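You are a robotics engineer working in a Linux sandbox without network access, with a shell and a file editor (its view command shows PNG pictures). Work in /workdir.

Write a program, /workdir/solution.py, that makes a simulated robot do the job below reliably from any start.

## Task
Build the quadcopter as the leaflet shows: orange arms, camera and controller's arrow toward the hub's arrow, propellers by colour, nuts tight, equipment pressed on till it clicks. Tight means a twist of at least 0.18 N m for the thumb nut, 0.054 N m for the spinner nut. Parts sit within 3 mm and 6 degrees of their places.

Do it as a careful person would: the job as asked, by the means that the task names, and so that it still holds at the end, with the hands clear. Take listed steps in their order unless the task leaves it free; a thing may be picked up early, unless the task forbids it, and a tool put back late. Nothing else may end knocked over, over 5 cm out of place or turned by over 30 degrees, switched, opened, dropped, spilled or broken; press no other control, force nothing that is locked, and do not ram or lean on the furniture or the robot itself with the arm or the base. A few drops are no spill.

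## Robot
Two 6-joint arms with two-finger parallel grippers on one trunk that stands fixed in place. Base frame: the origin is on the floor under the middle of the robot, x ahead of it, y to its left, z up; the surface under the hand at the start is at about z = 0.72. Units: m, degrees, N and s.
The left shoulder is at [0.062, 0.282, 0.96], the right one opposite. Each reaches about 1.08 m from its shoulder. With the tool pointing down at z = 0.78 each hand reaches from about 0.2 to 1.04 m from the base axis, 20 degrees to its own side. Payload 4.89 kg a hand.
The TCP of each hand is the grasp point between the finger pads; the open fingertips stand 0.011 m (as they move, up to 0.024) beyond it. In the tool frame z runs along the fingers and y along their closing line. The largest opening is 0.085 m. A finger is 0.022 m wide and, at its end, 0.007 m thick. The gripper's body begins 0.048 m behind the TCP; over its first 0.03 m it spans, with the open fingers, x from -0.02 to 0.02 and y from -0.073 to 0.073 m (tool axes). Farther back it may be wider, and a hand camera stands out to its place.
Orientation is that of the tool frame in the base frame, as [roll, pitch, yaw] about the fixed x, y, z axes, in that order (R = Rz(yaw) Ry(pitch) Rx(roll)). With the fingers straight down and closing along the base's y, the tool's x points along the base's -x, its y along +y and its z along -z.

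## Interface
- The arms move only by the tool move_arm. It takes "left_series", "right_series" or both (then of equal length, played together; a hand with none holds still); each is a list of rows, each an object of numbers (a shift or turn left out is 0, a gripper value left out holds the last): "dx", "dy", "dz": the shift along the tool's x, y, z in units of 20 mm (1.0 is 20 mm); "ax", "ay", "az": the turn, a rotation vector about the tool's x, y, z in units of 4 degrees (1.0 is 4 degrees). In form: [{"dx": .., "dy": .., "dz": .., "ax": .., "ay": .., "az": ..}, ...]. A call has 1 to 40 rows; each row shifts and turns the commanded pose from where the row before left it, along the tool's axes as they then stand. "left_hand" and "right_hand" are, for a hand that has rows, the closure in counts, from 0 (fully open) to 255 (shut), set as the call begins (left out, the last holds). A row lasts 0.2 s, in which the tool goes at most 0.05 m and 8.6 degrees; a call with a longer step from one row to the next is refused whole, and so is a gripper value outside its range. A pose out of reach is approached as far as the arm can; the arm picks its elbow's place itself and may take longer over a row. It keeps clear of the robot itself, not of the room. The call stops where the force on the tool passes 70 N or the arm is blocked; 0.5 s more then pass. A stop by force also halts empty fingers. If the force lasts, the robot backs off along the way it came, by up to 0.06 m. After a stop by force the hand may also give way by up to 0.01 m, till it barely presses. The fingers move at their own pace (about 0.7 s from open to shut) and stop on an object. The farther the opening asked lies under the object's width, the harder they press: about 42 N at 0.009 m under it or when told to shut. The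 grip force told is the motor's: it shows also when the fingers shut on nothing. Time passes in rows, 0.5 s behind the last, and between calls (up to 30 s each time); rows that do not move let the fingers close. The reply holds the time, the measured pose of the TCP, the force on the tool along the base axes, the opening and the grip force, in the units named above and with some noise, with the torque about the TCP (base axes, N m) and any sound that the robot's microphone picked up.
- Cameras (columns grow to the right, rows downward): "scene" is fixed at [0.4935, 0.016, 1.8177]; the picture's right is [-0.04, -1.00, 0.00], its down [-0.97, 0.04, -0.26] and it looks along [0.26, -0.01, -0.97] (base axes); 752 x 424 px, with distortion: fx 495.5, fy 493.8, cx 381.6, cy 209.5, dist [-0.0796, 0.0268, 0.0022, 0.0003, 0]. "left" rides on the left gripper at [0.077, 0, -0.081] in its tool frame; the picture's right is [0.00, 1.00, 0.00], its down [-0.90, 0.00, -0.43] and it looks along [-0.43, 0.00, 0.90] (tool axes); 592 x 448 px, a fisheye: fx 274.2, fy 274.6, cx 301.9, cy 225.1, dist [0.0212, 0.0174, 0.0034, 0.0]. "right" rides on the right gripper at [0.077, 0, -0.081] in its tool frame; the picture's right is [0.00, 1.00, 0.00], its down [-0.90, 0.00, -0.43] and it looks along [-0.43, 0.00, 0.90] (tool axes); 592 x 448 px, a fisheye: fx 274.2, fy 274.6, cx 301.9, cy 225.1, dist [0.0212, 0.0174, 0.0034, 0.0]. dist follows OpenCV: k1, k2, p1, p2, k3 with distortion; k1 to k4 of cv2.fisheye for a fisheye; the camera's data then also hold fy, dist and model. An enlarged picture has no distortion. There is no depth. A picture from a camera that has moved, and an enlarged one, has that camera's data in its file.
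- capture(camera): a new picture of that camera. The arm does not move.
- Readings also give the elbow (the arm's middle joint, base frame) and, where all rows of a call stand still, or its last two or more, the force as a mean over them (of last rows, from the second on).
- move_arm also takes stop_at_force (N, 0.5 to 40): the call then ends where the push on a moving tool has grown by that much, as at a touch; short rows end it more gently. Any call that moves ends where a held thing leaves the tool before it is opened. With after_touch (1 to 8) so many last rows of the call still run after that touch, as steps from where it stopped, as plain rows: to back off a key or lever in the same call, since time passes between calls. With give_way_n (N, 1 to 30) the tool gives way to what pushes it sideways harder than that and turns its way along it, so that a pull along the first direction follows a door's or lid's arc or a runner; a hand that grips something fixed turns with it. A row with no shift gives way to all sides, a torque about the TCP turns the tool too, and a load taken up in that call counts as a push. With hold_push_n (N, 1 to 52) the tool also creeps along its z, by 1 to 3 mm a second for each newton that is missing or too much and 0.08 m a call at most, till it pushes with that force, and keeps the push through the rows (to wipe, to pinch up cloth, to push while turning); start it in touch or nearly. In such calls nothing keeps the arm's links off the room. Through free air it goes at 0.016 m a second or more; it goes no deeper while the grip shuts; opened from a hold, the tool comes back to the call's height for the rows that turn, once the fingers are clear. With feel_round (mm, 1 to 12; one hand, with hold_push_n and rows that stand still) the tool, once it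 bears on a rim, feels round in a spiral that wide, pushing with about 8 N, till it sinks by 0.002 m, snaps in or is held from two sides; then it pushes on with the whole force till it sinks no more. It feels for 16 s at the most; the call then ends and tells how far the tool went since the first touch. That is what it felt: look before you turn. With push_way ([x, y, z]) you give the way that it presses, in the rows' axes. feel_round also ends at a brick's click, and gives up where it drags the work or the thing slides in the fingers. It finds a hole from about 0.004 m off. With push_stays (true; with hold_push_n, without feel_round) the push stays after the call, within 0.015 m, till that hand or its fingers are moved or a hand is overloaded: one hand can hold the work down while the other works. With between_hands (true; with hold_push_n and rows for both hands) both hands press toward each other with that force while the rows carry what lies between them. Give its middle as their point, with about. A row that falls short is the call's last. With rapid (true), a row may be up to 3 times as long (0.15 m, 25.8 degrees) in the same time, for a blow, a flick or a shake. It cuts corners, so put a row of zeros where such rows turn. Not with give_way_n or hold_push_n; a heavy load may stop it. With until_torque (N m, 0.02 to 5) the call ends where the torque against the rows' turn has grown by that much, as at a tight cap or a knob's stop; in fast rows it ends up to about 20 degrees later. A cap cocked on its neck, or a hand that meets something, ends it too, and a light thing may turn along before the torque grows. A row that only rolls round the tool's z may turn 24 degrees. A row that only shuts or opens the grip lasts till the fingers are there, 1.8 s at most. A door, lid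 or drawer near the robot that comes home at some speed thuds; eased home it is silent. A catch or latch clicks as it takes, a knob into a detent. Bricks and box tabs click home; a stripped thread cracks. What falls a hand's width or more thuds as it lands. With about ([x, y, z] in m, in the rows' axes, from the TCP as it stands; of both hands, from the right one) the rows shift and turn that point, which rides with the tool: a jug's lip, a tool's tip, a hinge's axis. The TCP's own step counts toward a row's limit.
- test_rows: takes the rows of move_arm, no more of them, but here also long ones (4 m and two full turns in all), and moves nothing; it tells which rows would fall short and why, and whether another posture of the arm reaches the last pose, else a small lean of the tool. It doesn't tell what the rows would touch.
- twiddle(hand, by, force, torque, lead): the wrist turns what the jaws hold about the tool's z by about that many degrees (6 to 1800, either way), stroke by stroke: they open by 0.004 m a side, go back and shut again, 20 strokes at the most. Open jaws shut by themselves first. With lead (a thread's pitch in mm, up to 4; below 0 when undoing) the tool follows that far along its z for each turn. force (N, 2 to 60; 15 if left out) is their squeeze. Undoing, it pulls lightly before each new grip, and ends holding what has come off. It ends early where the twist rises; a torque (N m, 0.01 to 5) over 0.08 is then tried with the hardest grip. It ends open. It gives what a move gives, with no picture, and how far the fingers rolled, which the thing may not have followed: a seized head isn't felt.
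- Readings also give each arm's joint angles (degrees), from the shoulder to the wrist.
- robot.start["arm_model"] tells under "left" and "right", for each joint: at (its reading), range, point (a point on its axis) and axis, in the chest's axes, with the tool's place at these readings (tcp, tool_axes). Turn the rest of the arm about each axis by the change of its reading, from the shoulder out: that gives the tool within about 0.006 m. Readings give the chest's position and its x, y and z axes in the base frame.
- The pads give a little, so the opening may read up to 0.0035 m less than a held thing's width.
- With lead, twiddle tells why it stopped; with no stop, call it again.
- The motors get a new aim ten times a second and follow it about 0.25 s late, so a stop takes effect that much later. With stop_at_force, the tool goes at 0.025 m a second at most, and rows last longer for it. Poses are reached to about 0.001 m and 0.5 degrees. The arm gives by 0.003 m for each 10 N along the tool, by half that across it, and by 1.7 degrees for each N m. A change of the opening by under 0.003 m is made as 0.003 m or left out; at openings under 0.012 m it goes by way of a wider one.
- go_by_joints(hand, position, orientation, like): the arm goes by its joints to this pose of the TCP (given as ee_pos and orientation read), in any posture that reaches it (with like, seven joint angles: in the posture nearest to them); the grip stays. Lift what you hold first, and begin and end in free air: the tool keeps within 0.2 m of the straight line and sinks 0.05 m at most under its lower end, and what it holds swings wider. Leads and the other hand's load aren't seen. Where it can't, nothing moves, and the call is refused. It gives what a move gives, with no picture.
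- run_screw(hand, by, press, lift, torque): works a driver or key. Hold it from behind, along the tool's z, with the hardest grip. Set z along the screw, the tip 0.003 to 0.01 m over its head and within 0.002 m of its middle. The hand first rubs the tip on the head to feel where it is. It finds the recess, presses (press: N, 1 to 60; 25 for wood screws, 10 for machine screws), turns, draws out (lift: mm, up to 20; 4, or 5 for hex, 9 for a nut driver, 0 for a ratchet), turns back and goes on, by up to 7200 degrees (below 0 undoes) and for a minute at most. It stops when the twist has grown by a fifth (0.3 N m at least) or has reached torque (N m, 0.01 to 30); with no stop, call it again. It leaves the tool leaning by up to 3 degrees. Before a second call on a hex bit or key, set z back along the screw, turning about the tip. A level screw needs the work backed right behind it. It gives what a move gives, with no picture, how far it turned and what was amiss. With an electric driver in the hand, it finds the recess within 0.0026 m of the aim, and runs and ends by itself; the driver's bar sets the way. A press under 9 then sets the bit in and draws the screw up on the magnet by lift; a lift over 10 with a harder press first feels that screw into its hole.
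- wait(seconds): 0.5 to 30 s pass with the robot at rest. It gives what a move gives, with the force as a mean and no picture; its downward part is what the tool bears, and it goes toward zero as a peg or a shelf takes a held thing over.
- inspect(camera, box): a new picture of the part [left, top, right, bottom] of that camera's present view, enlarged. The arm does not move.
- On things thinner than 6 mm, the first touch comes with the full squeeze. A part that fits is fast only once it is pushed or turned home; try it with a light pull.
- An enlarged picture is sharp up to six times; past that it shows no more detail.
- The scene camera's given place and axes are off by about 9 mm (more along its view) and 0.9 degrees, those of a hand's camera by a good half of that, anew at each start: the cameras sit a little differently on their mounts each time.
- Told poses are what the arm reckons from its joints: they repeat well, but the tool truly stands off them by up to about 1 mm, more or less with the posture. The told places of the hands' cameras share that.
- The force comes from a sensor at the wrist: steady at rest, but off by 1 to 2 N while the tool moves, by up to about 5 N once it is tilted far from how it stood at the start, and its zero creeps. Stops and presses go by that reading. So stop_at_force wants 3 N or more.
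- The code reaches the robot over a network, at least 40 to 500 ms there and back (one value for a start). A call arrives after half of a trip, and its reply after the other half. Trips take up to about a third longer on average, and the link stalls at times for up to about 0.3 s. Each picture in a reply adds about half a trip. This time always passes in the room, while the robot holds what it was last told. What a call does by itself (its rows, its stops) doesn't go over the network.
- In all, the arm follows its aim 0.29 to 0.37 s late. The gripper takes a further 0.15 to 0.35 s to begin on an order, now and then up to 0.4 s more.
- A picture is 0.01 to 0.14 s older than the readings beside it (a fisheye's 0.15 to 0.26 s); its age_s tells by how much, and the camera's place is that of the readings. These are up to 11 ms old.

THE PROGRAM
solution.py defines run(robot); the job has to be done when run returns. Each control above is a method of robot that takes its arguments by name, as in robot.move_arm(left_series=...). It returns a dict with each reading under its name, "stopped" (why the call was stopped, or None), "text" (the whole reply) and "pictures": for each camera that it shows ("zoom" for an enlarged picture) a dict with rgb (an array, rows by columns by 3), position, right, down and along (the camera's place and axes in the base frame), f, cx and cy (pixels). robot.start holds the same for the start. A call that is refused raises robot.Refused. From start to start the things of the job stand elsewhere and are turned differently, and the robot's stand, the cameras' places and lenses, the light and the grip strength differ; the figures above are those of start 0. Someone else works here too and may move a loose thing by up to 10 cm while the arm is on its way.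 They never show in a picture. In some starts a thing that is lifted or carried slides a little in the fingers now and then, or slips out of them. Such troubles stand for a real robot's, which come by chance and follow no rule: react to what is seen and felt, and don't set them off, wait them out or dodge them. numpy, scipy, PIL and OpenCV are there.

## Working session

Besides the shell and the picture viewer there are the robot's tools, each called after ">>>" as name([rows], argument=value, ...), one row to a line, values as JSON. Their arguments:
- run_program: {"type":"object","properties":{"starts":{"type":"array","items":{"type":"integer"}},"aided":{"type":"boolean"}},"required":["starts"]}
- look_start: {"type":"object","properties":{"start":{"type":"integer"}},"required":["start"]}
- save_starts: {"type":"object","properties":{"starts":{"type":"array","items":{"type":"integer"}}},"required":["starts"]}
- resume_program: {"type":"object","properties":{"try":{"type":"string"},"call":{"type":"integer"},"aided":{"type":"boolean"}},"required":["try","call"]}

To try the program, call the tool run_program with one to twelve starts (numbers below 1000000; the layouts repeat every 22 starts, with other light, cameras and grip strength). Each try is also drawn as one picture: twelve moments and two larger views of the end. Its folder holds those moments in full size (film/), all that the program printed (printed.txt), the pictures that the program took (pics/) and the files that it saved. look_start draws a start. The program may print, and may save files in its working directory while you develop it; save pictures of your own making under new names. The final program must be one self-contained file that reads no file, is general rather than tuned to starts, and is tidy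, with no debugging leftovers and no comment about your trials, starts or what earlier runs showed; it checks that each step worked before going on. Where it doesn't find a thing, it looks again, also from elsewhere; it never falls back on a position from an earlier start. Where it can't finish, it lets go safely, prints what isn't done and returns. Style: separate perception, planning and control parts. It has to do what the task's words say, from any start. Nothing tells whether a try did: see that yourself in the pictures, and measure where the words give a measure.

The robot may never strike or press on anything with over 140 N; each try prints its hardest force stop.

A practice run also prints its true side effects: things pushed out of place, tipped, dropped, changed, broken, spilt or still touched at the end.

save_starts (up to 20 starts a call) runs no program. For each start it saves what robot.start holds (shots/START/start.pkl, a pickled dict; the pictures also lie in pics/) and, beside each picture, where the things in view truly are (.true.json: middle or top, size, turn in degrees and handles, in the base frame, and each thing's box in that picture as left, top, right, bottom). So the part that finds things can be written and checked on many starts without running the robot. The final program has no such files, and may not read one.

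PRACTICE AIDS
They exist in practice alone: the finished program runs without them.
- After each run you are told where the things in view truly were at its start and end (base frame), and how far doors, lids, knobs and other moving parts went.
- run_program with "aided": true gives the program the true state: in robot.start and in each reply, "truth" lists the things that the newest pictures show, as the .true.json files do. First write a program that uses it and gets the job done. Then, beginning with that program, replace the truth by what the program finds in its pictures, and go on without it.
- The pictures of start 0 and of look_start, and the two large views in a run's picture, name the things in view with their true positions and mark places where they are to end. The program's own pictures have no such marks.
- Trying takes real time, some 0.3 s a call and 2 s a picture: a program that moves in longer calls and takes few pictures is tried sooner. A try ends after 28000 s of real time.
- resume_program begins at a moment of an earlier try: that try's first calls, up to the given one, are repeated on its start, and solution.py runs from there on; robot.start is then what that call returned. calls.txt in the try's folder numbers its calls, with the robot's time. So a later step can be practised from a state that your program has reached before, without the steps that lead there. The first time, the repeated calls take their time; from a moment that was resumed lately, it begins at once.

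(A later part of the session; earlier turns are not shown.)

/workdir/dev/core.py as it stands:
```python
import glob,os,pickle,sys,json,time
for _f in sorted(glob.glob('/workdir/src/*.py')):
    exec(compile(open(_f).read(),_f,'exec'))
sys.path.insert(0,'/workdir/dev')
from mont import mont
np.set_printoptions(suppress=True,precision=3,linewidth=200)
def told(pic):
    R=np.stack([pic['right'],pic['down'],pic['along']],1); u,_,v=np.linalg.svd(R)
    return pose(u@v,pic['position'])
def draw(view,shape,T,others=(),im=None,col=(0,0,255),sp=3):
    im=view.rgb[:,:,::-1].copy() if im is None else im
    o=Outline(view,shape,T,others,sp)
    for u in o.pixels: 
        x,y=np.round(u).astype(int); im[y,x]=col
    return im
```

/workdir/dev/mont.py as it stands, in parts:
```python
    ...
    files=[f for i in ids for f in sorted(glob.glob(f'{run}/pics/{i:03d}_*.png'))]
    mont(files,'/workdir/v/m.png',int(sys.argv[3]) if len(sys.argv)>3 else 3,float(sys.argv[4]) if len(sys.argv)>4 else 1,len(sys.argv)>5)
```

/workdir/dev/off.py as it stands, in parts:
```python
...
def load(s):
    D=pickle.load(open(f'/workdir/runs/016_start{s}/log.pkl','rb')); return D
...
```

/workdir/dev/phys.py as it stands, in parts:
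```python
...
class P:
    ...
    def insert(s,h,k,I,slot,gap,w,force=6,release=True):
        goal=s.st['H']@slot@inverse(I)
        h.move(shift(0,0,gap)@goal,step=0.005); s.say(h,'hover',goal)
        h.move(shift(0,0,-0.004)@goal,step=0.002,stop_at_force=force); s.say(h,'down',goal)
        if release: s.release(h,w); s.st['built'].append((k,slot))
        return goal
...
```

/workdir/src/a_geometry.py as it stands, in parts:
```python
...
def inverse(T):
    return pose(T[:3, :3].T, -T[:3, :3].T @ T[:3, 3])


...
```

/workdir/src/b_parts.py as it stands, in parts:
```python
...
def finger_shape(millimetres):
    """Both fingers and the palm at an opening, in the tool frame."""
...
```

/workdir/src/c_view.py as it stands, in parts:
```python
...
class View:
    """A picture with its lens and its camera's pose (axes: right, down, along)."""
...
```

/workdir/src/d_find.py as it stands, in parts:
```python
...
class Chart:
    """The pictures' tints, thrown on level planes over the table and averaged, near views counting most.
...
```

```bash
cd /workdir; cat dev/mont.py | head -30; cat > dev/d.py <<'E'
"""python dev/d.py RUN_start n n n... -> v/m.png of dump overlays"""
import sys,glob,cv2,numpy as np
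run=sys.argv[1]; S=500; ims=[]
for n in sys.argv[2:]:
    if n.startswith('s='): S=int(n[2:]); continue
    for f in sorted(glob.glob(f'/workdir/runs/{run}/dump/{int(n):03d}*')):
        im=cv2.imread(f); k=S/max(im.shape[:2]); im=cv2.resize(im,None,fx=k,fy=k,interpolation=cv2.INTER_AREA); c=np.zeros((S,S,3),np.uint8); c[:im.shape[0],:im.shape[1]]=im
        cv2.putText(c,f.split('/')[-1][:-4],(4,14),0,.45,(0,255,0),1); ims.append(c)
cols=min(len(ims),max(1,1600//S))
while len(ims)%cols: ims.append(np.zeros_like(ims[0]))
cv2.imwrite('/workdir/v/m.png',np.vstack([np.hstack(ims[i:i+cols]) for i in range(0,len(ims),cols)]))
E
python3 dev/d.py 018_start0 s=520 107 111 112 117 119 121
```

```text
import sys,cv2,numpy as np,glob,os
def mont(files,out,cols=3,scale=1.0,flip=False):
    ims=[cv2.imread(f) if isinstance(f,str) else f for f in files]
    H=max(i.shape[0] for i in ims);W=max(i.shape[1] for i in ims)
    o=[]
    for f,i in zip(files,ims):
        if flip: i=i[::-1,::-1]
        c=np.zeros((H,W,3),np.uint8); c[:i.shape[0],:i.shape[1]]=i
        if scale!=1: c=cv2.resize(c,None,fx=scale,fy=scale,interpolation=cv2.INTER_AREA)
        if isinstance(f,str): cv2.putText(c,os.path.basename(f)[:-4],(5,16),0,0.5,(0,255,255),1)
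        o.append(c)
    while len(o)%cols: o.append(np.zeros_like(o[0]))
    cv2.imwrite(out,np.vstack([np.hstack(o[k:k+cols]) for k in range(0,len(o),cols)]))
if __name__=='__main__':
    run=glob.glob('/workdir/runs/%s_*'%sys.argv[1].zfill(3))[0]
    ids=[]
    for a in sys.argv[2].split(','):
        if '-' in a: x,y=a.split('-'); ids+=list(range(int(x),int(y)+1))
        else: ids.append(int(a))
    files=[f for i in ids for f in sorted(glob.glob(f'{run}/pics/{i:03d}_*.png'))]
    mont(files,'/workdir/v/m.png',int(sys.argv[3]) if len(sys.argv)>3 else 3,float(sys.argv[4]) if len(sys.argv)>4 else 1,len(sys.argv)>5)
```

View /workdir/v/m.png

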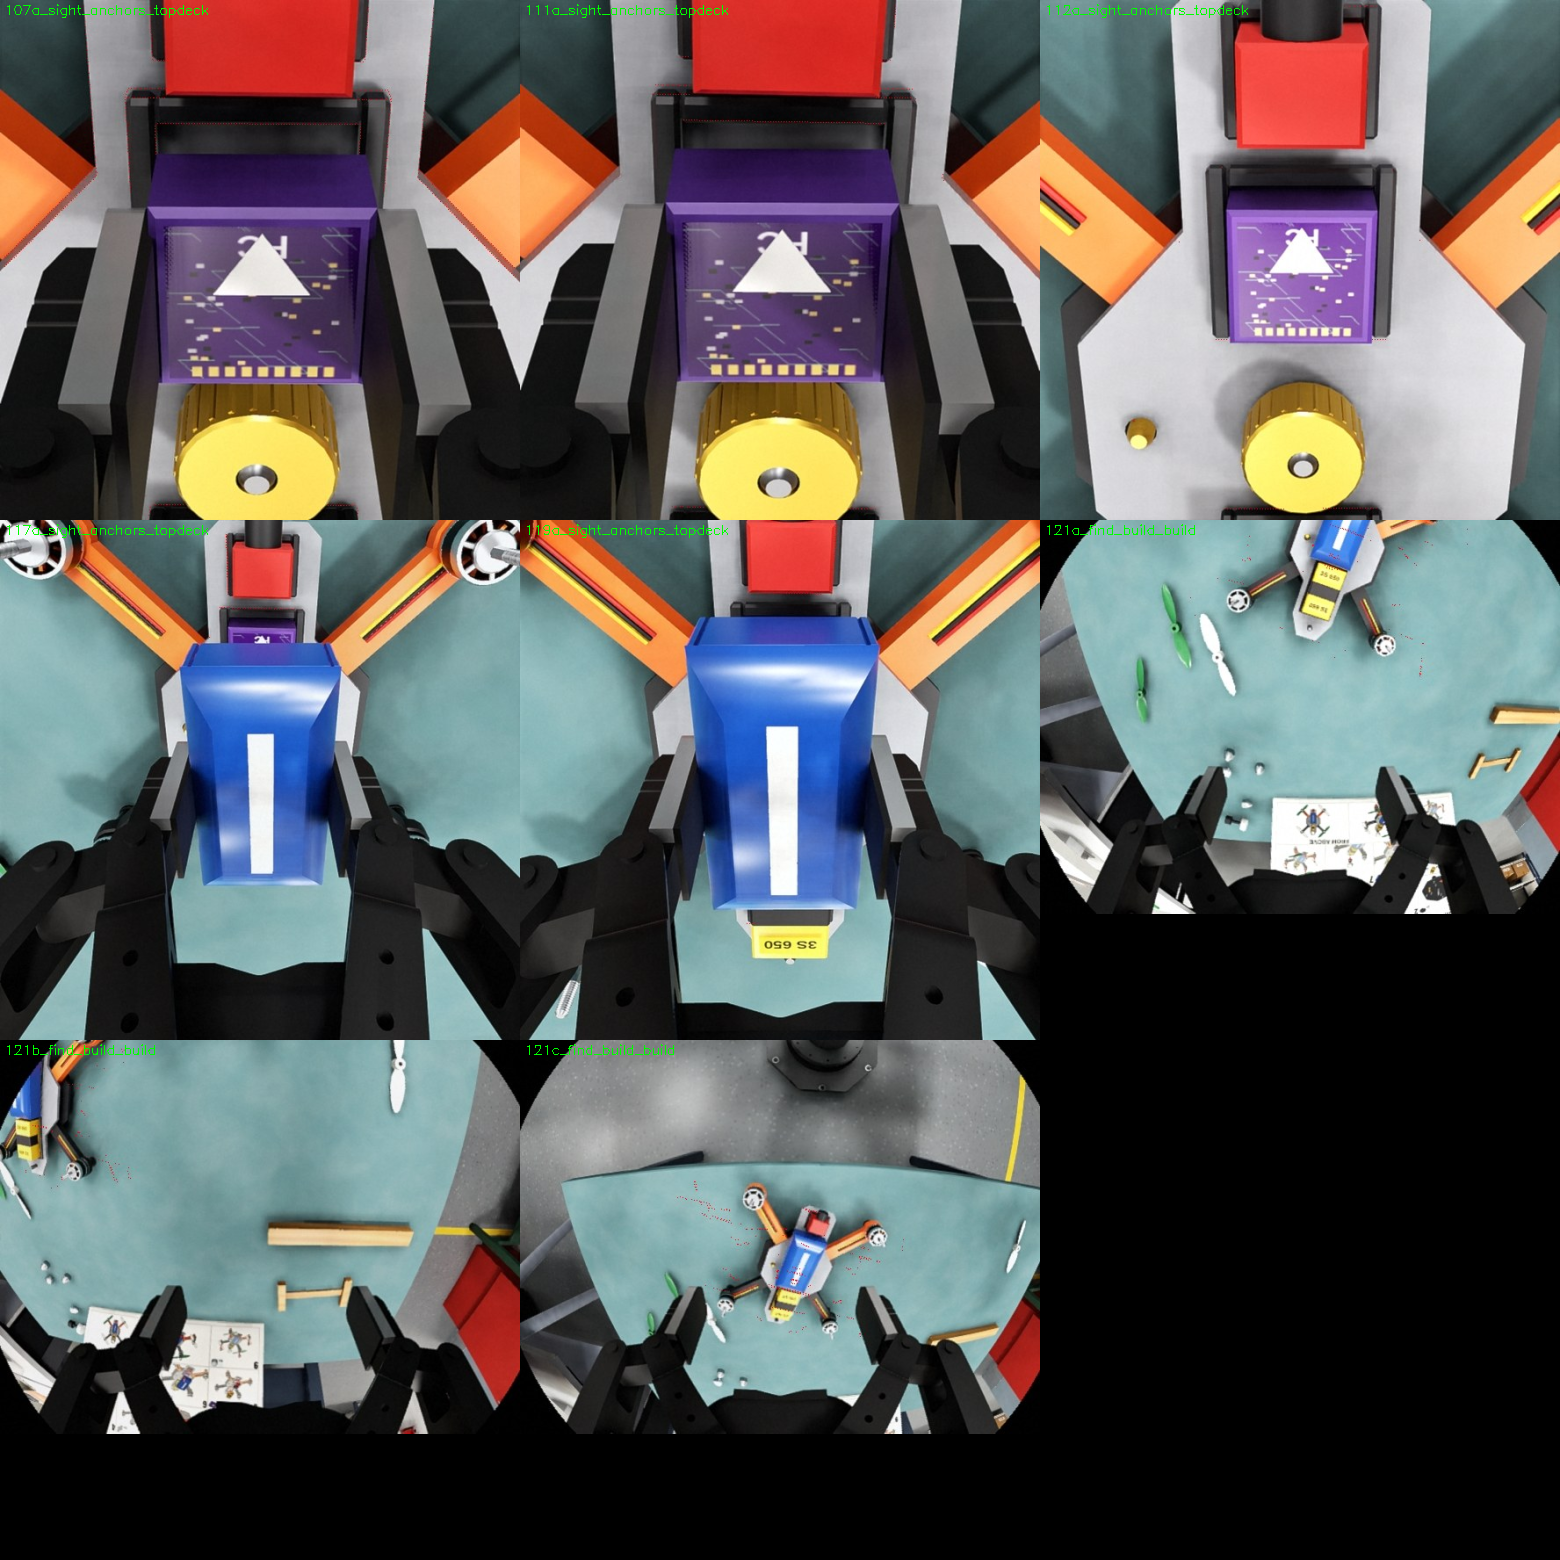

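```bash
cd /workdir; sed -n 1,100p src/a_geometry.py; python3 - <<'E'
import pickle,numpy as np
for k in (6,7,8,9):
    d=pickle.load(open(f'runs/018_start0/keep/state{k:02d}.pkl','rb')); print(k,[ '%.1e'%abs(np.linalg.det(T[:3,:3])-1) for n,T,_,_ in d['built']][:7])
E
```

```text
"""Builds the small quadcopter of the leaflet with two arms.

The file has four parts: the parts' shapes, perception (pictures to poses), planning (grasps,
free places, arm postures) and control (motions and the building steps).  Lengths are in metres
and angles in degrees; only the shapes are written in millimetres.  A pose is a 4 x 4 matrix.
"""
import dataclasses
import functools
import itertools

import cv2
import numpy as np
from scipy import ndimage
from scipy.optimize import least_squares
from scipy.spatial import ConvexHull, cKDTree
from scipy.spatial.transform import Rotation

MM = 0.001
X, Y, Z = np.eye(3)


# ======================================================================================
# Geometry
# ======================================================================================

def pose(rotation=np.eye(3), place=(0.0, 0.0, 0.0)):
    T = np.eye(4)
    T[:3, :3], T[:3, 3] = rotation, place
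    return T


def shift(*by):
    return pose(place=by[0] if len(by) == 1 else by)


def turn(axis, degrees=1.0):
    return pose(cv2.Rodrigues(np.radians(degrees) * np.asarray(axis, float))[0])


def inverse(T):
    return pose(T[:3, :3].T, -T[:3, :3].T @ T[:3, 3])


def carry(T, points):
    return np.asarray(points) @ T[:3, :3].T + T[:3, 3]


def unit(v):
    return v / np.maximum(np.linalg.norm(v, axis=-1, keepdims=True), 1e-12)


def length(v):
    return float(np.linalg.norm(v))


def rotation_vector(T):
    return Rotation.from_matrix(T[:3, :3]).as_rotvec(degrees=True)


def angle_between(a, b):
    return float(np.degrees(np.arccos(np.clip(unit(a) @ unit(b), -1, 1))))


def bearing(v):
    return float(np.degrees(np.arctan2(v[1], v[0])))


def wrap(degrees, period=360.0):
    return (degrees + period / 2) % period - period / 2


def about(point, T):
    """The motion T, with its turn taken about a point."""
    return shift(point) @ T @ shift(-np.asarray(point))


def nudge(step):
    """A small motion from a shift and a rotation vector in radians."""
    return pose(cv2.Rodrigues(np.asarray(step[3:6], float))[0], step[:3])


def swing(a, b):
    """The least turn that takes direction a to direction b."""
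    axis = np.cross(a, b)
    if length(axis) < 1e-9:
        axis = np.cross(a, X if abs(unit(a)[0]) < 0.9 else Y)
    return turn(unit(axis), angle_between(a, b))


def is_near(A, B, distance, degrees):
    return length(A[:3, 3] - B[:3, 3]) < distance and length(rotation_vector(inverse(A) @ B)) < degrees


def between(A, B, share):
    T = A @ turn(rotation_vector(inverse(A) @ B), share)
    T[:3, 3] = A[:3, 3] + share * (B[:3, 3] - A[:3, 3])
    return T


# ======================================================================================
6 ['1.6e-07', '1.6e-07', '1.6e-07', '1.6e-07', '1.6e-07', '1.6e-07', '1.8e-07']
7 ['4.4e-06', '4.4e-06', '4.4e-06', '4.4e-06', '4.4e-06', '4.4e-06', '4.4e-06']
8 ['1.2e-04', '1.2e-04', '1.2e-04', '1.2e-04', '1.2e-04', '1.2e-04', '1.2e-04']
9 ['9.1e-02', '9.1e-02', '9.1e-02', '9.1e-02', '9.1e-02', '9.1e-02', '9.1e-02']
```

```bash
cd /workdir; f(){ echo "== $1"; grep -v "missed\|STEP" runs/018_start$1/log.txt | grep -B$2 -m$4 -A$3 "SETBACK" | cut -c1-140; }; f 2 4 1 3; f 3 18 2 1; f 4 17 1 2
```

```text
== 2
  25   31    stock False missing ['hub', 'orange arm', 'black arm', 'top deck', 'thumb nut', 'camera', 'battery', 'controller', 'canopy', 'm
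  25   31 SETBACK the leaflet or the build is not to be seen True
  47   59    stock True missing [] cpu12
--
  74  166    identify hub #4 q0.65 at [722.5 -39.2 720.0] moved [0.9 0.2 0.1] tr [0.5 -0.2 0.5] y-0 t0/0 cpu1
  74  166   TAKE hub right [0.0 0.0 30.0] lean 0/0 skew 0 open 22 to [580.0 -60.0 720.0] t0
  77  177    take hub #5 q0.67 [-0.2 0.5 0.0] [-0.0 -0.0 0.3] tr [0.3 0.2 0.5] y0 t0/0
  80  184    shut 0.0 F [0.1 0.1 0.3]
  82  188 SETBACK the fingers did not close on the hub as they should False
  86  195    identify hub #6 q0.07 at [717.7 -47.6 720.0] moved [-4.7 -8.8 -0.0] tr [87.7 20.4 0.5] y180 t0/0 cpu1
  86  195 SETBACK the hub is not where it was seen True
 109  226    stock True missing [] cpu10
== 3
 107  287    sight_anchors hub #21 q0.56 [-0.2 -0.0 -0.0] [-0.0 -0.0 0.1] tr [0.4 0.4 0.4] y-0 t0/0
 107  287    confirm blackarm #22 q0.71 [-0.1 -0.1 0.1] [-0.1 -0.1 -0.5] tr [0.7 0.9 0.4] y-1 t0/0
 107  287 DONE 2 h0 a0 a0
 111  296    identify orange arm #23 q0.69 at [702.1 169.4 719.9] moved [-0.3 0.1 0.3] tr [0.7 0.5 0.5] y0 t0/0 cpu3
 111  296   TAKE orange arm left [62.0 0.0 14.0] lean 0/0 skew 0 open 34 to [490.2 -38.4 719.9] t0
 113  303    take orangearm #24 q0.72 [0.2 0.1 0.0] [0.0 -0.0 -0.0] tr [0.9 0.6 0.5] y0 t0/0
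 116  311    shut 17.9 F [0.4 -0.6 1.0]
 119  319    sight_held orangearm #25 q0.60 [-0.5 -0.0 -0.0] [-0.2 -0.7 -0.0] tr [-0.3 0.2 3.6] y-0 t1/4
 119  319    sight_anchors hub #26 q0.63 [0.1 -0.2 -0.2] [-0.0 -0.0 0.1] tr [0.5 0.2 0.2] y-0 t0/0
 121  322    sight_held orangearm #27 q0.60 [0.0 -0.0 0.1] [-0.1 0.9 -0.0] tr [-0.7 0.7 3.6] y0 t1/4
 121  322    sight_anchors hub #28 q0.66 [0.0 0.0 0.1] [0.0 -0.0 -0.0] tr [0.5 0.2 0.2] y-0 t0/0
 123  326    lower from [-0.7 0.0 13.5] to [0.1 0.4 6.3] touch F [0.0 -0.5 1.2]
 126  329    sight_held orangearm #29 q0.63 [0.7 -0.0 0.3] [-0.1 2.3 0.1] tr [-0.3 0.7 3.0] y-0 t2/3
 126  329    sight_anchors hub #30 q0.67 [0.0 0.1 -0.1] [0.0 -0.0 0.1] tr [0.5 0.3 0.1] y-0 t0/0
 128  334    lower from [-0.4 -0.1 13.5] to [-0.3 -0.1 4.0] touch F [-0.2 -0.6 1.1]
 131  337    sight_held orangearm #31 q0.68 [-0.5 0.0 0.3] [-0.1 0.5 -0.0] tr [-0.7 1.0 2.9] y0 t1/1
 131  337    sight_anchors hub #32 q0.67 [-0.3 -0.0 -0.0] [0.0 -0.0 -0.0] tr [0.2 0.3 0.1] y-0 t0/0
 133  341    lower from [0.6 0.6 13.3] to [-0.1 -0.0 3.2] touch F [-0.1 0.0 1.3]
 134  343 SETBACK the orange arm does not go onto its seat False
 136  347    sight_held orangearm #33 q0.58 [-0.1 -0.0 0.2] [-0.0 -0.3 0.0] tr [-1.1 0.5 2.0] y0 t11/10
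 138  352    lower from [0.5 0.0 15.8] to [0.4 0.0 2.7] touch F [0.1 -0.8 2.3]
== 4
 109  266    confirm blackarm #22 q0.69 [-0.0 0.2 0.1] [0.0 -0.0 0.3] tr [0.4 0.7 0.5] y0 t0/0
 109  266 DONE 2 h0 a0 a0
 114  283    identify orange arm #23 q0.69 at [752.3 294.8 720.5] moved [1.0 0.8 -0.0] tr [0.7 -0.1 1.0] y0 t0/0 cpu3
 114  283   TAKE orange arm right [48.6 0.0 14.6] lean 20/20 skew 0 open 34 to [502.8 -46.1 719.9] t0
 117  298    take orangearm #24 q0.68 [-0.3 0.3 -0.0] [0.0 -0.0 0.3] tr [0.4 0.2 1.0] y0 t0/0
 120  304    shut 17.9 F [-0.7 -0.2 0.9]
 124  318    sight_held orangearm #25 q0.63 [-0.6 0.1 -0.1] [0.1 1.9 -0.3] tr [0.7 1.7 2.4] y0 t2/8
 124  318    sight_anchors hub #26 q0.63 [-0.2 -0.5 0.1] [-0.0 -0.0 -0.0] tr [-0.0 0.4 0.5] y-0 t0/0
 126  320    sight_held orangearm #27 q0.61 [-0.6 0.0 -0.1] [-0.0 2.6 0.0] tr [0.4 0.6 2.3] y1 t3/6
 126  320    sight_anchors hub #28 q0.62 [-0.2 -0.0 -0.2] [-0.0 -0.0 0.0] tr [-0.3 0.4 0.4] y-0 t0/0
 128  324    lower from [0.4 0.1 13.5] to [0.5 0.2 5.1] touch F [-0.2 0.8 1.3]
 131  327    sight_held orangearm #29 q0.67 [-0.3 -0.0 -0.0] [-0.1 1.6 0.2] tr [0.3 0.7 2.0] y1 t1/3
 131  327    sight_anchors hub #30 q0.61 [0.2 0.2 0.1] [-0.0 -0.0 0.0] tr [-0.1 0.6 0.4] y-0 t0/0
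 133  330    lower from [-0.1 0.1 13.1] to [-0.2 -0.0 8.4] touch F [-0.4 -0.2 -0.4]
 136  333    sight_held orangearm #31 q0.69 [-0.0 -0.0 0.0] [-0.0 0.5 0.0] tr [0.3 0.8 1.9] y0 t0/2
 136  333    sight_anchors hub #32 q0.62 [0.1 0.7 0.1] [-0.0 -0.0 0.1] tr [-0.0 0.3 0.6] y-0 t0/0
 138  337    lower from [-0.1 0.1 12.9] to [0.1 0.5 3.0] touch F [-0.5 0.2 0.4]
 139  338 SETBACK the orange arm does not go onto its seat False
 141  344    sight_held orangearm #33 q0.64 [0.5 -0.0 0.4] [-0.1 2.5 -0.0] tr [-1.2 0.4 1.1] y-0 t8/9
--
 166  403    confirm orangearm #41 q0.72 [0.5 0.3 0.1] [0.2 0.0 -0.2] tr [-0.3 0.5 1.4] y0 t0/0
 166  403 DONE 3 h0 a-1 a-1 a0
 170  411    identify black arm #42 q0.71 at [752.0 354.6 720.7] moved [0.8 0.9 0.2] tr [0.6 -0.3 1.3] y0 t0/0 cpu3
 170  411   TAKE black arm left [62.0 0.0 14.0] lean 0/0 skew 0 open 34 to [517.4 7.9 720.8] t0
 173  425    take blackarm #43 q0.69 [-0.0 0.2 -0.0] [0.0 -0.0 -0.0] tr [0.6 -0.1 1.3] y0 t0/0
 176  431    shut 17.9 F [0.2 0.8 0.8]
 179  440    sight_held blackarm #44 q0.63 [-0.2 0.1 0.1] [0.1 0.5 0.0] tr [-0.8 -1.4 2.6] y-0 t1/2
 179  440    sight_anchors hub #45 q0.57 [0.2 -0.3 -0.2] [0.0 -0.0 -0.1] tr [0.2 -0.4 1.2] y-0 t0/0
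 181  442    sight_held blackarm #46 q0.73 [-0.1 0.1 0.1] [0.0 0.1 0.0] tr [-0.4 -1.0 2.4] y-0 t0/2
 181  442    sight_anchors hub #47 q0.60 [0.1 0.3 0.0] [0.0 -0.0 0.1] tr [0.3 -0.2 1.2] y-0 t0/0
 183  446    lower from [-0.3 0.7 12.9] to [0.0 -0.1 3.0] touch F [0.3 0.9 0.4]
 186  449    sight_held blackarm #48 q0.71 [-0.0 -0.1 0.1] [0.1 -0.1 0.0] tr [0.1 -0.7 2.0] y-0 t0/2
 186  449    sight_anchors hub #49 q0.60 [0.1 0.0 0.0] [-0.0 -0.0 -0.1] tr [0.3 -0.1 1.3] y-0 t0/0
 188  452    lower from [-0.0 0.7 13.4] to [-0.4 0.1 2.5] touch F [0.1 0.4 0.3]
 191  455    sight_held blackarm #50 q0.71 [-0.0 -0.0 0.1] [0.0 -0.1 0.0] tr [0.3 -0.3 2.5] y-1 t0/2
 191  455    sight_anchors hub #51 q0.59 [-0.1 -0.6 -0.1] [0.0 -0.0 0.0] tr [0.3 0.2 1.1] y-0 t0/0
 193  459    lower from [0.2 -0.2 13.2] to [-0.1 0.1 3.1] touch F [0.5 -0.7 0.3]
 194  461 SETBACK the black arm does not go onto its seat False
 196  464    sight_held blackarm #52 q0.66 [0.5 0.0 0.3] [0.0 2.4 -0.1] tr [-0.4 -1.1 1.5] y0 t8/8
```

```bash
cd /workdir; grep -v "missed\|STEP\|shut" runs/018_start3/log.txt | grep -B7 -A16 "battery slipped" | cut -c1-140; echo; grep -v "missed\|STEP\|shut" runs/018_start4/log.txt | grep -A32 "DONE 6" | cut -c1-140; grep -h "STOPPED" runs/018_start3/log.txt | cut -c1-250; ls runs/018_start3/pics | head -8; grep -n "heard" runs/018_start*/log.txt | grep -v snap | cut -c1-120
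```

```text
 316  970    confirm camera #81 q0.67 [-0.0 0.0 0.2] [0.0 -0.0 0.2] tr [0.2 0.6 0.0] y0 t0/0
 316  970 DONE 7 h-4 a0 a-1 a0 a0 d-4
 321  985    identify controller #82 q0.69 at [878.4 -365.5 720.0] moved [0.1 0.4 -0.0] tr [0.4 -0.5 0.4] y-0 t0/0 cpu3
 325  997    identify battery #83 q0.67 at [865.0 -302.0 720.0] moved [0.0 0.5 -0.0] tr [0.0 0.0 -0.1] y-0 t0/0 cpu2
 325  997   TAKE battery right [0.0 0.0 4.0] lean 0/0 skew 0 open 46 to [690.0 -130.0 720.0] t0
 327 1003    take battery #84 q0.62 [0.1 -0.2 0.0] [-0.0 -0.0 -0.0] tr [0.2 -0.2 -0.1] y-0 t0/0
 332 1015    STOPPED move_arm stopped in row 7 (right hand): the held thing left the tool; the commanded pose is now the measured one
 332 1015 SETBACK the battery slipped out of the fingers True
 355 1051    find_build build #85 q0.56 [-0.2 -0.1 0.2] [-0.0 -0.0 1.5] 
 355 1051    stock True missing [] cpu14
 359 1075    identify battery #87 q0.69 at [828.3 -267.0 720.0] moved [-0.2 -0.0 -0.1] tr [0.3 0.0 -0.1] y-0 t0/0 cpu2
 359 1075   TAKE battery right [0.0 0.0 4.0] lean 0/0 skew 0 open 46 to [690.0 -130.0 720.0] t0
 361 1081    take battery #88 q0.56 [0.5 0.0 0.0] [-0.0 -0.0 -0.1] tr [0.8 0.1 -0.1] y-0 t0/0
 367 1094    sight_held battery #89 q0.69 [-0.1 0.0 -0.3] [0.1 -0.6 0.3] tr [0.9 -0.4 0.6] y-0 t0/0
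 369 1099    lower from [-0.3 -0.4 14.6] to [0.5 -0.0 0.5] touch F [-0.4 0.0 1.1]
 375 1112    identify battery #90 q0.67 at [690.2 -130.1 720.0] moved [0.2 -0.1 0.0] tr [0.2 -0.1 -0.1] y0 t0/0 cpu1
 375 1112   TAKE battery left [0.0 0.0 6.0] lean 0/0 skew 0 open 46 to [417.5 -15.6 752.8] t0
 378 1129    take battery #91 q0.61 [0.3 0.2 0.0] [-0.0 -0.0 -0.0] tr [0.5 0.0 -0.1] y0 t0/0
 384 1143    sight_held battery #92 q0.53 [1.4 -0.0 0.4] [-0.2 0.1 -0.1] tr [-1.2 0.0 1.4] y-0 t0/1
 384 1143    sight_anchors topdeck #93 q0.61 [-0.1 -0.3 0.2] [0.0 0.0 -1.5] tr [-0.2 0.3 0.1] y0 t0/0
 386 1146    sight_held battery #94 q0.60 [-0.6 0.0 0.7] [0.1 -0.4 0.2] tr [-0.3 0.6 1.1] y0 t0/1
 386 1146    sight_anchors topdeck #95 q0.58 [0.0 -0.0 0.0] [0.0 -0.0 -0.0] tr [-0.2 0.3 0.1] y0 t0/0
 388 1150    lower from [0.0 0.5 7.0] to [0.1 0.1 2.0] touch F [0.0 -0.5 0.7]
 397 1163     move_arm ['heard: snap']

 268  783 DONE 6 h-8 a-5 a-6 a-5 a-5 d-8
 273  797    identify camera #77 q0.00 at [961.1 -356.9 720.0] moved [13.5 13.5 -0.1] tr [-41.9 31.2 -0.1] y-125 t0/0 cpu4
 273  797 SETBACK the camera is not where it was seen True
 296  836    find_build build #78 q0.52 [-1.7 -0.6 -0.2] [0.0 -0.0 -2.3] 
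 296  836    stock True missing [] cpu7
 300  852    identify canopy #80 q0.60 at [993.8 -467.8 720.0] moved [-0.5 0.7 -0.0] tr [-0.2 0.2 0.0] y0 t0/0 cpu1
 304  860    identify camera #81 q0.56 at [997.4 -380.4 720.0] moved [-0.7 0.6 0.0] tr [0.5 0.3 -0.1] y0 t0/0 cpu4
 304  860   TAKE camera right [5.4 4.5 7.5] lean 15/15 skew 0 open 45 to [717.3 -105.3 720.0] t0
 306  872    take camera #82 q0.46 [0.8 0.1 0.0] [-0.0 -0.0 0.5] tr [1.3 0.5 -0.1] y1 t0/0
 312  884    sight_held camera #83 q0.49 [-0.3 0.2 -0.1] [-0.2 -0.1 -0.1] tr [0.3 0.1 -0.3] y1 t0/0
 314  889    lower from [-0.7 0.1 15.3] to [0.6 0.6 0.0] touch F [1.6 1.1 1.1]
 320  903    identify camera #84 q0.53 at [717.4 -105.1 720.0] moved [0.0 0.2 0.0] tr [0.0 0.2 -0.1] y0 t0/0 cpu4
 320  903   TAKE camera left [0.0 0.0 6.0] lean 0/0 skew 0 open 38 to [539.2 -92.2 753.7] t0
 323  918    take camera #85 q0.55 [0.4 -0.9 -0.0] [-0.0 -0.0 -0.2] tr [0.5 -0.7 -0.1] y0 t0/0
 329  930    sight_held camera #86 q0.61 [-0.7 0.4 0.0] [0.3 -1.0 -0.1] tr [0.9 -0.8 -0.5] y-0 t1/0
 329  930    sight_anchors topdeck #87 q0.63 [1.4 0.6 0.2] [-0.0 -0.0 -1.8] tr [-0.6 0.1 0.8] y-0 t0/0
 331  933    sight_held camera #88 q0.59 [-0.0 0.0 -0.0] [0.2 -0.1 0.1] tr [0.8 -1.4 -0.1] y-1 t0/1
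 331  933    sight_anchors topdeck #89 q0.48 [-1.6 -0.9 -0.0] [-0.0 -0.0 0.7] tr [-2.3 -0.8 0.8] y1 t0/0
 333  936    lower from [0.4 -0.0 7.0] to [-0.1 -0.6 0.2] touch F [0.6 -0.5 0.2]
 342  948     move_arm ['heard: snap']
 343  949    press 26 True sank 1.4 F [2.4 -0.2 4.6]
 347  956    sight_anchors topdeck #90 q0.44 [0.0 0.9 -0.0] [-0.0 0.0 -0.7] tr [-1.3 -1.0 0.8] y1 t0/0
 347  956    confirm camera #91 q0.53 [-1.2 -1.7 0.0] [0.0 -0.0 1.9] tr [0.1 -0.1 0.9] y3 t0/0
 347  956 SETBACK the camera does not sit in its place False
 352  968    identify camera #92 q0.00 at [530.1 -77.0 740.6] moved [-11.5 8.5 -27.7] tr [-11.4 8.4 -26.8] y-31 t132/0 cpu2
 352  968 SETBACK the camera is not where it was seen True
 375  999    find_build build #93 q0.45 [-0.8 -0.1 -0.0] [-0.0 -0.0 2.0] 
 375  999    stock True missing ['camera'] cpu8
 375  999 SETBACK no camera is to be seen True
 397 1033    find_build build #95 q0.34 [2.7 -8.1 -0.0] [0.0 0.0 -4.1] 
 397 1033    stock True missing [] cpu7
 401 1047    identify camera #97 q0.13 at [557.4 78.7 720.0] moved [11.3 2.1 -0.0] tr [17.5 181.1 -33.1] y156 t0/0 cpu5
 401 1047 SETBACK the camera is not where it was seen True
 266  842    STOPPED twiddle the twist at the wrist rose to the torque asked for
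 332 1015    STOPPED move_arm stopped in row 7 (right hand): the held thing left the tool; the commanded pose is now the measured one
 728 2011    STOPPED move_arm stopped in row 6 (left hand): the force on the tool passed its limit at 76 N (the readings are from after the stop); the commanded pose is now the measured one
000_left.json
000_left.png
000_right.json
000_right.png
000_scene.json
000_scene.png
005_left.json
005_left.png
```

```bash
cd /workdir; cat src/d_find.py; grep -h "twiddle (" runs/018_start[2345]/log.txt | cut -c1-90
```

```text
# ======================================================================================
# Perception: a map of the table and the things on it
# ======================================================================================

CELL = 2 * MM
CORNER, CELLS = np.array([0.2, -0.8]), (550, 800)
LEVELS = np.array([0, 6, 12, 20, 28, 46]) * MM
TINTS = dict(table=('table',), dark=('dark', 'black'), pale=('white', 'grey'), steel=('steel',),
             orange=('orange', 'wood'), yellow=('yellow', 'brass'), red=('red',), blue=('blue',),
             purple=('purple',), green=('green',))
TINT = {name: i for i, name in enumerate(TINTS)}
TINT_OF = np.array([next(i for i, names in enumerate(TINTS.values()) if colour in names) for colour in COLOURS])
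MISTAKEN_FOR = (('steel', 'pale', 1.0), ('steel', 'dark', 0.7), ('pale', 'steel', 1.0), ('orange', 'yellow', 0.7),
                ('yellow', 'orange', 0.3), ('red', 'orange', 0.3))


def cell_of(points):
    index = np.rint((np.asarray(points)[..., :2] - CORNER) / CELL).astype(int)
    return np.clip(index[..., 0], 0, CELLS[0] - 1), np.clip(index[..., 1], 0, CELLS[1] - 1)


def cell_points(mask, z=0.0):
    flat = np.argwhere(mask) * CELL + CORNER
    return np.c_[flat, np.full(len(flat), z)]


def disc(radius):
    cells = int(round(radius / CELL))
    return np.uint8(np.hypot(*np.mgrid[-cells:cells + 1, -cells:cells + 1]) <= cells + 0.3)


def distance_to(mask):
    return cv2.distanceTransform(np.uint8(~mask), cv2.DIST_L2, cv2.DIST_MASK_PRECISE) * CELL


def grown(mask, radius):
    return distance_to(mask) <= radius + 0.3 * CELL


def opened(mask, radius):
    """What is left of a mask without its parts that are narrower than a disc."""
    return grown(~grown(~mask, radius), radius)


def largest_patch(mask):
    labels, count = ndimage.label(mask)
    return labels == 1 + np.argmax(np.bincount(labels.ravel())[1:]) if count else mask


def footprint(shape, T):
    covered = np.zeros(CELLS, bool)
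    covered[cell_of(shape.from_above(T, CELL)[0])] = True
    return covered


@functools.cache
def tint_table():
    """For each colour of a 64-step cube, how well it suits each tint (0 to 255): lit or shaded, sharp or blurred."""
    weights = np.float32([0.6, 1, 1])
    cube = to_lab(np.mgrid[:64, :64, :64].reshape(3, 1, -1).T * 4 + 2)[:, 0] * weights
    gaps = np.full((len(cube), len(TINTS)), np.inf, np.float32)
    for (name, rgb), tint in zip(COLOURS.items(), TINT_OF):
        if name == 'table':
            looks = [np.multiply(rgb, light) + fade * max(1 - light, 0) * X
                     for light in np.arange(0.46, 1.26, 0.07) for fade in (0, 18)]
        else:
            shares = (0.8, 1.0) if tint == TINT['dark'] else (0.6, 0.8, 1.0)
            looks = [light * (share * np.add(rgb, sheen * np.subtract(255, rgb)) + np.multiply(1 - share, COLOURS['table']))
                     for light in (0.8, 0.9, 1.0, 1.15) for share in shares for sheen in (0.0, 0.2)]
        looks = to_lab([np.minimum(looks, 255)])[0] * weights
        gaps[:, tint] = np.minimum(gaps[:, tint], ((looks ** 2).sum(1) - 2 * cube @ looks.T).min(1))
    likely, mix = np.exp(-(gaps - gaps.min(1, keepdims=True)) / 30), np.eye(len(TINTS), dtype=np.float32)
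    for tint, other, share in MISTAKEN_FOR:
        mix[TINT[other], TINT[tint]] = share
    return np.uint8(254 * likely / likely.sum(1, keepdims=True) @ mix).reshape(64, 64, 64, -1)


def tints_of(view):
    """Each pixel's tints, after setting the white balance by the table's colour."""
    rgb = np.float32(view.rgb)
    hue, saturation, value = cv2.split(cv2.cvtColor(rgb / 255, cv2.COLOR_RGB2HSV))
    table = (abs(hue - 182) < 28) & (abs(saturation - 0.28) < 0.16) & (value > 0.35)
    if table.sum() > 500:
        rgb = rgb * np.float32(COLOURS['table']) / np.median(rgb[table], axis=0)
    index = np.uint8(np.minimum(rgb, 255)) // 4
    return tint_table()[index[..., 0], index[..., 1], index[..., 2]]


def blot(mask, view, bodies, margin):
    """Clears the pixels of a mask that show the bodies, with a margin."""
    for shape, T in bodies:
        for solid in shape.solids:
            ends = carry(T, solid.points)[solid.ends]
            pixels = view.project(np.linspace(ends[:, 0], ends[:, 1], 6).reshape(-1, 3))
            outline = cv2.convexHull(np.int32(np.clip(np.rint(pixels), -2000, 2000)))
            cv2.fillConvexPoly(mask, outline, 0)
            cv2.polylines(mask, [outline], True, 0, 2 * margin)


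class Chart:
    """The pictures' tints, thrown on level planes over the table and averaged, near views counting most.

    bare marks where any picture shows the table itself.  Bodies that are found are covered: their
    pixels count no more, so that what is left in the end is what nothing explains.
    """

    def __init__(self, views):
        self.views, self.covered = views, []
        self.tints = [tints_of(view) for view in views]
        self.masks = [view.inside(view.grid).astype(np.uint8, order='C') for view in views]
        for view, mask in zip(views, self.masks):
            blot(mask, view, view.blockers, 7)
        self.layers, self.bare = np.zeros((len(LEVELS), len(TINTS)) + CELLS, np.uint8), np.zeros(CELLS, bool)
        self.paint((0, 0), CELLS, levels=[0])
        top = largest_patch(opened(self.layers[0, TINT['table']] > 150, 8 * MM))
        corners = cv2.boxPoints(cv2.minAreaRect(np.float32(np.argwhere(top)[:, ::-1])))
        self.table = ~grown(cv2.fillConvexPoly(np.zeros(CELLS, np.uint8), np.int32(np.rint(corners)), 1) == 0, 4 * MM)
        self.open = self.table.copy()
        for view, tints in zip(views, self.tints):
            tints[~self.table[cell_of(view.on_level(view.grid, TABLE))], TINT['dark']:TINT['steel'] + 1] //= 4
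        self.paint(corners.min(0)[::-1] - 20, corners.max(0)[::-1] + 20)

    def paint(self, low, high, levels=range(len(LEVELS))):
        low, high = (np.clip(np.int32(corner) // 5 * 5, 0, CELLS) for corner in (low, high))
        window, size = np.s_[low[0]:high[0], low[1]:high[1]], tuple(map(int, high - low))[::-1]
        coarse = np.moveaxis(np.mgrid[low[0] + 2:high[0]:5, low[1] + 2:high[1]:5], 0, -1) * CELL + CORNER
        for k in levels:
            points = np.dstack([coarse, np.full(coarse.shape[:2], TABLE + LEVELS[k])])
            total, weights = np.zeros(size[::-1] + (len(TINTS),), np.float32), np.full(size[::-1], 1e-3, np.float32)
            total[..., TINT['table']] = 180 * weights
            for view, tints, mask in zip(self.views, self.tints, self.masks):
                near = np.float32((0.3 / np.linalg.norm(points - view.origin, axis=2)) ** 8)
                pixels = cv2.resize(np.float32(view.project(points)), size)
                weight = cv2.resize(near, size) * cv2.remap(mask, pixels, None, cv2.INTER_NEAREST)
                thrown = cv2.remap(tints, pixels, None, cv2.INTER_LINEAR)
                total += thrown * weight[..., None]
                weights += weight
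                if k == 0:
                    self.bare[window] |= (weight > 1e-3) & (thrown[..., TINT['table']] > 230)
            self.layers[(k, slice(None)) + window] = np.moveaxis(total / weights[..., None], -1, 0)

    def cover(self, shape, T):
        for view, mask in zip(self.views, self.masks):
            blot(mask, view, [(shape, T)], 2)
        middle, reach = (carry(T, shape.middle)[:2] - CORNER) / CELL, (shape.radius + 0.07) / CELL
        self.paint(middle - reach, middle + reach)
        self.open &= ~grown(footprint(shape, T), 4 * MM)
        self.covered.append((shape, T))

    def leftovers(self):
        """The height of what stands on the table uncovered: wooden rests, and anything unknown."""
        tints = self.layers[2]
        wood = opened((tints[TINT['orange']] > 120) & self.table, 2 * MM)
        other = opened((tints[TINT['table']] < 70) & ~grown(wood, 8 * MM) & ~grown(~self.table, 20 * MM), 6 * MM)
        broad = grown(opened(wood, 13 * MM), 40 * MM)
        return np.maximum(wood * np.where(broad, 19 * MM, 12 * MM), other * 30 * MM)


def mean_under(layers, layer, points, middles, yaws):
    """The mean of some layers under a pattern of points, for each middle (rows) and yaw (columns)."""
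    rows, columns = cell_of(middles)
    means = []
    for yaw in yaws:
        steps = np.rint(points @ turn(Z, yaw)[:2, :2].T / CELL).astype(int)
        offsets = (layer * CELLS[0] + steps[:, 0]) * CELLS[1] + steps[:, 1]
        means.append(layers.take((rows * CELLS[1] + columns)[:, None] + offsets, mode='clip').mean(1))
    return np.stack(means, 1)


def find_leaflet(chart):
    """The pose of the middle of the leaflet's front foot line, x pointing to its back; None if there is none."""
    foot = cell_points(largest_patch(opened(chart.table & ~chart.bare, 60 * MM)))
    if not len(foot):
        return None
    half = LEAFLET.points[:, 1].max()
    front, side = np.linspace(-half, half, 40), np.linspace(0.01, 0.1, 8)

    def border(out):
        return np.r_[[(-out, y) for y in front], [(x, s * (half + out)) for x in side for s in (-1, 1)]]

    middles = np.mgrid[-0.03:0.1:CELL, -0.06:0.06:CELL, :1].reshape(3, -1).T + [foot[:, 0].min(), foot[:, 1].mean(), TABLE]
    yaws, bare = np.arange(-25, 25.5, 1.0), cv2.GaussianBlur(np.float32(chart.bare), (0, 0), 2)
    scores = mean_under(bare, 0, border(4 * MM), middles, yaws) - mean_under(bare, 0, border(-4 * MM), middles, yaws)
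    i, j = np.unravel_index(scores.argmax(), scores.shape)
    return shift(middles[i]) @ turn(Z, yaws[j])


class Stencil:
    """How a shape that rests in a certain way looks from above: patches of one tint, and a rim of table."""

    def __init__(self, shape, rest):
        points, colours = shape.from_above(rest, 1.2 * MM)
        tree, tints, draw = cKDTree(points[:, :2]), TINT_OF[colours], np.random.default_rng(0).choice
        self.rest, self.main, self.radius = rest, np.bincount(tints).argmax(), np.linalg.norm(points[:, :2], axis=1).max()
        pure = (tints[tree.query(points[:, :2], 13)[1]] == tints[:, None]).mean(1) > 0.9
        layer = abs(points[:, 2:] - LEVELS).argmin(1) * len(TINTS)
        patches = [np.nonzero(pure & (tints == tint))[0] for tint in np.unique(tints)]
        patches = [(len(patch) ** 0.5, draw(patch, min(len(patch) // 3, 90))) for patch in patches if len(patch) > 40]
        self.patches = [(weight / sum(w for w, _ in patches), layer[some] + tints[some], points[some, :2])
                        for weight, some in patches]
        grid = np.mgrid[-40:41, -40:41].reshape(2, -1).T * (self.radius + 12 * MM) / 40
        self.rim = draw(grid[abs(tree.query(grid)[0] - 7 * MM) < 2 * MM], 50)
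        self.rim_layer = np.sort(layer)[len(layer) // 4] + TINT['table']

    def match(self, layers, middles, yaws):
        score = 0.2 + mean_under(layers, self.rim_layer, self.rim, middles, yaws) / 320
        for weight, layer, points in self.patches:
            score *= (0.04 + mean_under(layers, layer, points, middles, yaws) / 265) ** weight
        return score


@functools.cache
def stencils(kind):
    return [Stencil(kind.shape, rest) for rest in (*kind.propped, *kind.rests)]


def tilt_of(T):
    return angle_between(T[:3, 2], Z)


def is_usual(kind, T):
    """Whether a part lies as it is likely to: upright, or, if it is round and tall, on its side."""
    return tilt_of(T) < 15 or (not kind.fold and np.ptp(kind.shape.points[:, 2]) > 15 * MM and tilt_of(T) < 120)


def slack_of(kind, across=3 * MM, yaw=4.0):
    """How far a fit may stray: parts that lean on a batten or holder are free in height and tilt as well."""
    return (across, across, 3 * MM, 4, 4, yaw) if kind.propped else (across, across, 0.4 * MM, 0.4, 0.4, yaw)


def yaws_for(kind, rest, step):
    """The turns about the vertical at which a resting part looks different."""
    if 15 < tilt_of(rest) < 165:
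        return np.arange(0, 360, step)
    return np.arange(0, 360 / kind.fold, step) if kind.fold else np.zeros(1)


def guesses(chart, kind, shunned):
    """Scored poses: for each way to rest the best, and the best that faces another way."""
    allowed = np.ones(CELLS, bool)
    allowed[cell_of(np.reshape(shunned, (-1, 3)))] = False
    allowed = chart.open & ~grown(~allowed, 12 * MM)
    for stencil in stencils(kind):
        likely = grown(chart.layers[1:, stencil.main].max(0) > 90, 4 * MM) & allowed
        stride = 1 if stencil.radius < 20 * MM else 2
        likely[np.arange(CELLS[0]) % stride > 0] = likely[:, np.arange(CELLS[1]) % stride > 0] = False
        middles = cell_points(likely, TABLE)
        yaws = yaws_for(kind, stencil.rest, min(np.degrees(2 * stride * CELL / stencil.radius), 15))
        if len(middles):
            scores = stencil.match(chart.layers, middles, yaws) * (1 if is_usual(kind, stencil.rest) else 0.75)
            for _ in yaws[:2]:
                i, j = np.unravel_index(scores.argmax(), scores.shape)
                yield scores[i, j], shift(middles[i]) @ turn(Z, yaws[j]) @ stencil.rest
                scores[:, abs(wrap(yaws - yaws[j])) < 30] = 0


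def nearest_views(views, point, count=3):
    """The views that show a point largest."""
    def shows(view):
        way = unit(point - view.origin)[None]
        return view.inside(view.project(point), 12) and cast(view.blockers, view.origin, way)[3][0] < 0

    return sorted(filter(shows, views), key=lambda view: view.pixel_size(point))[:count]


def find(chart, kind, shunned=(), least=0.25):
    """The pose of the best match for a kind that the chart still shows, away from shunned places; or None."""
    ranked, fits = sorted(guesses(chart, kind, shunned), key=lambda guess: -guess[0]), []
    for score, T in ranked[:5]:
        if score > max(least, 0.7 * ranked[0][0]):
            views = nearest_views(chart.views, carry(T, kind.shape.middle))
            T = hunt(views, kind.shape, T, shifted(T, 8 * MM, 11), chart.covered)[0]
            T = refine(views, kind.shape, T, slack_of(kind, 2 * MM, 5.0), chart.covered, (4, 3, 2))
            fits.append((score * (0.2 + agreement(views, kind.shape, T, chart.covered)), T))
    return max(fits, key=lambda fit: fit[0])[1] if fits else None


def tint_match(view, tints, shape, T, others):
    """How well the picture has the shape's colours where the shape would be."""
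    pixels = view.project(carry(T, shape.points))
    low, high = np.maximum(pixels.min(0), 0), np.minimum(pixels.max(0), view.size - 1)
    grid = np.int32(np.rint(low + np.maximum(high - low, 0) * np.mgrid[0:1:36j, 0:1:36j].reshape(2, -1).T))
    grid = grid[view.inside(grid)]
    _, colour, _, owner = cast([(shape, T), *others, *view.blockers], view.origin, view.rays(grid))
    grid, colour = grid[owner == 0], colour[owner == 0]
    return tints[grid[:, 1], grid[:, 0], TINT_OF[colour]].sum() / (255.0 * len(grid) + 1)


def identify(views, kind, T, others):
    """The pose of a part near T from close pictures, of all its ways to rest and to face, and how well it fits."""
    shape, spot, tries = kind.shape, shift(*carry(T, kind.shape.middle)[:2], TABLE), []
    for rest in (*kind.propped, *kind.rests):
        if shape.radius < 40 * MM:
            yaws = yaws_for(kind, rest, 15)
        elif angle_between(T[2, :3], rest[2, :3]) < 30:
            yaws = bearing((T @ inverse(rest))[:3, 0]) + np.add.outer([0, 180], np.arange(-12, 13, 4)).ravel()
        else:
            continue
        for yaw in yaws:
            P = spot @ turn(Z, yaw) @ rest
            P, score = hunt(views, shape, P, shifted(P, 12 * MM, 13), others, blur=1.3 * MM)
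            tries.append((score, P, rest))
    tints, fits = [tints_of(view) for view in views], []
    for _, P, rest in sorted(tries, key=lambda found: -found[0])[:7]:
        centre = carry(P, shape.middle)
        P = hunt(views, shape, P, shifted(P, 1.5 * MM, 5, yaws=np.linspace(-1, 1, 7) * 0.16 / shape.radius, centre=centre),
                 others, blur=0.5 * MM)[0]
        P = refine(views, shape, P, slack_of(kind, 2 * MM, 6.0), others, (20, 16, 12, 6, 3)[0 if kind.propped else 2:])
        edges = agreement(views, shape, P, others, 2.0)
        colours = np.mean([tint_match(view, t, shape, P, others) for view, t in zip(views, tints)])
        fits.append((edges * (0.3 + colours) * (1 if is_usual(kind, P) else 0.8), edges, P, rest))
    _, edges, P, rest = max(fits, key=lambda fit: fit[0])
    if not kind.propped:
        P = about(carry(P, shape.middle), swing(P[:3, :3] @ rest[2, :3], Z)) @ P
    sunk = TABLE - carry(P, shape.points)[:, 2].min()
    return shift(0, 0, max(sunk, 0) if kind.propped else sunk) @ P, edges
 255  623    twiddle (720, 1.0, 0.23) 720.0 [0.2 0.0 -1.0] F [-0.6 -0.3 -0.2]
 257  677    twiddle (720, 1.0, 0.23) 720.0 [-0.6 0.3 -1.3] F [-1.2 -0.6 -0.1]
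 259  730    twiddle (720, 1.0, 0.23) 720.0 [0.0 -1.0 -0.9] F [-0.7 -0.3 -0.3]
 261  745    twiddle (720, 1.0, 0.23) 9.0 [-0.2 -0.1 0.2] F [-0.9 -0.4 -0.5]
 260  714    twiddle (720, 1.0, 0.23) 720.0 [0.4 -0.1 -1.3] F [0.0 -0.6 0.2]
 262  770    twiddle (720, 1.0, 0.23) 720.0 [-1.3 -0.3 -0.6] F [0.1 -0.7 0.4]
 264  826    twiddle (720, 1.0, 0.23) 720.0 [-0.9 -0.2 -0.4] F [-0.3 -0.8 0.4]
 266  842    twiddle (720, 1.0, 0.23) 16.0 [-0.1 -0.1 0.1] F [-0.1 -0.9 0.5]
 259  654    twiddle (720, 1.0, 0.23) 720.0 [-0.4 0.1 -1.2] F [0.2 0.2 -0.7]
 261  707    twiddle (720, 1.0, 0.23) 720.0 [0.0 1.1 0.5] F [0.5 0.4 -0.1]
 263  762    twiddle (720, 1.0, 0.23) 720.0 [-1.6 0.9 -0.3] F [0.4 0.3 0.4]
 265  779    twiddle (720, 1.0, 0.23) 50.0 [0.2 0.7 0.0] F [0.3 0.3 -0.1]
 229  590    twiddle (720, 1.0, 0.23) 720.0 [-0.1 -0.5 -1.4] F [-0.4 -0.5 0.2]
 231  646    twiddle (720, 1.0, 0.23) 720.0 [-0.1 -0.3 -0.9] F [-0.5 -0.3 -0.1]
 233  711    twiddle (720, 1.0, 0.23) 690.0 [0.2 -0.6 -0.3] F [-0.2 0.3 0.5]
```

```bash
cd /workdir; python3 dev/d.py 018_start0 s=520 4 5 99; cp v/m.png v/m1.png; python3 dev/d.py 018_start4 s=520 25 44 85; python3 -c "
import cv2,numpy as np
cv2.imwrite('v/m.png',np.vstack([cv2.imread('v/m1.png'),cv2.imread('v/m.png')]))"; cat > dev/s1.py <<'E'
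import sys; sys.path.insert(0,'/workdir/dev')
from core import *
def views_of(d,start):
    out=[]
    for v in d['views']:
        pic=dict(rgb=cv2.imdecode(v['rgb'],1),f=v['f'][0],fy=v['f'][1],cx=v['centre'][0],cy=v['centre'][1],dist=v['fisheye'],model='fisheye' if v['fisheye'] is not None else None)
        out.append(View(pic,v['tool'],inverse(v['tool'])@v['camera'],[(finger_shape(round(v['opening']/MM)),v['tool'])]))
    return out
if __name__=='__main__':
    d=pickle.load(open('/workdir/runs/018_start2/keep/stock001.pkl','rb')); V=views_of(d,None); c=Chart(V)
    im=np.dstack([c.layers[0,0],c.bare*255,c.table*255]).astype(np.uint8); cv2.imwrite('/workdir/v/m2.png',im[::-1,::-1])
E
python3 dev/s1.py
```

```text
(no output)
```

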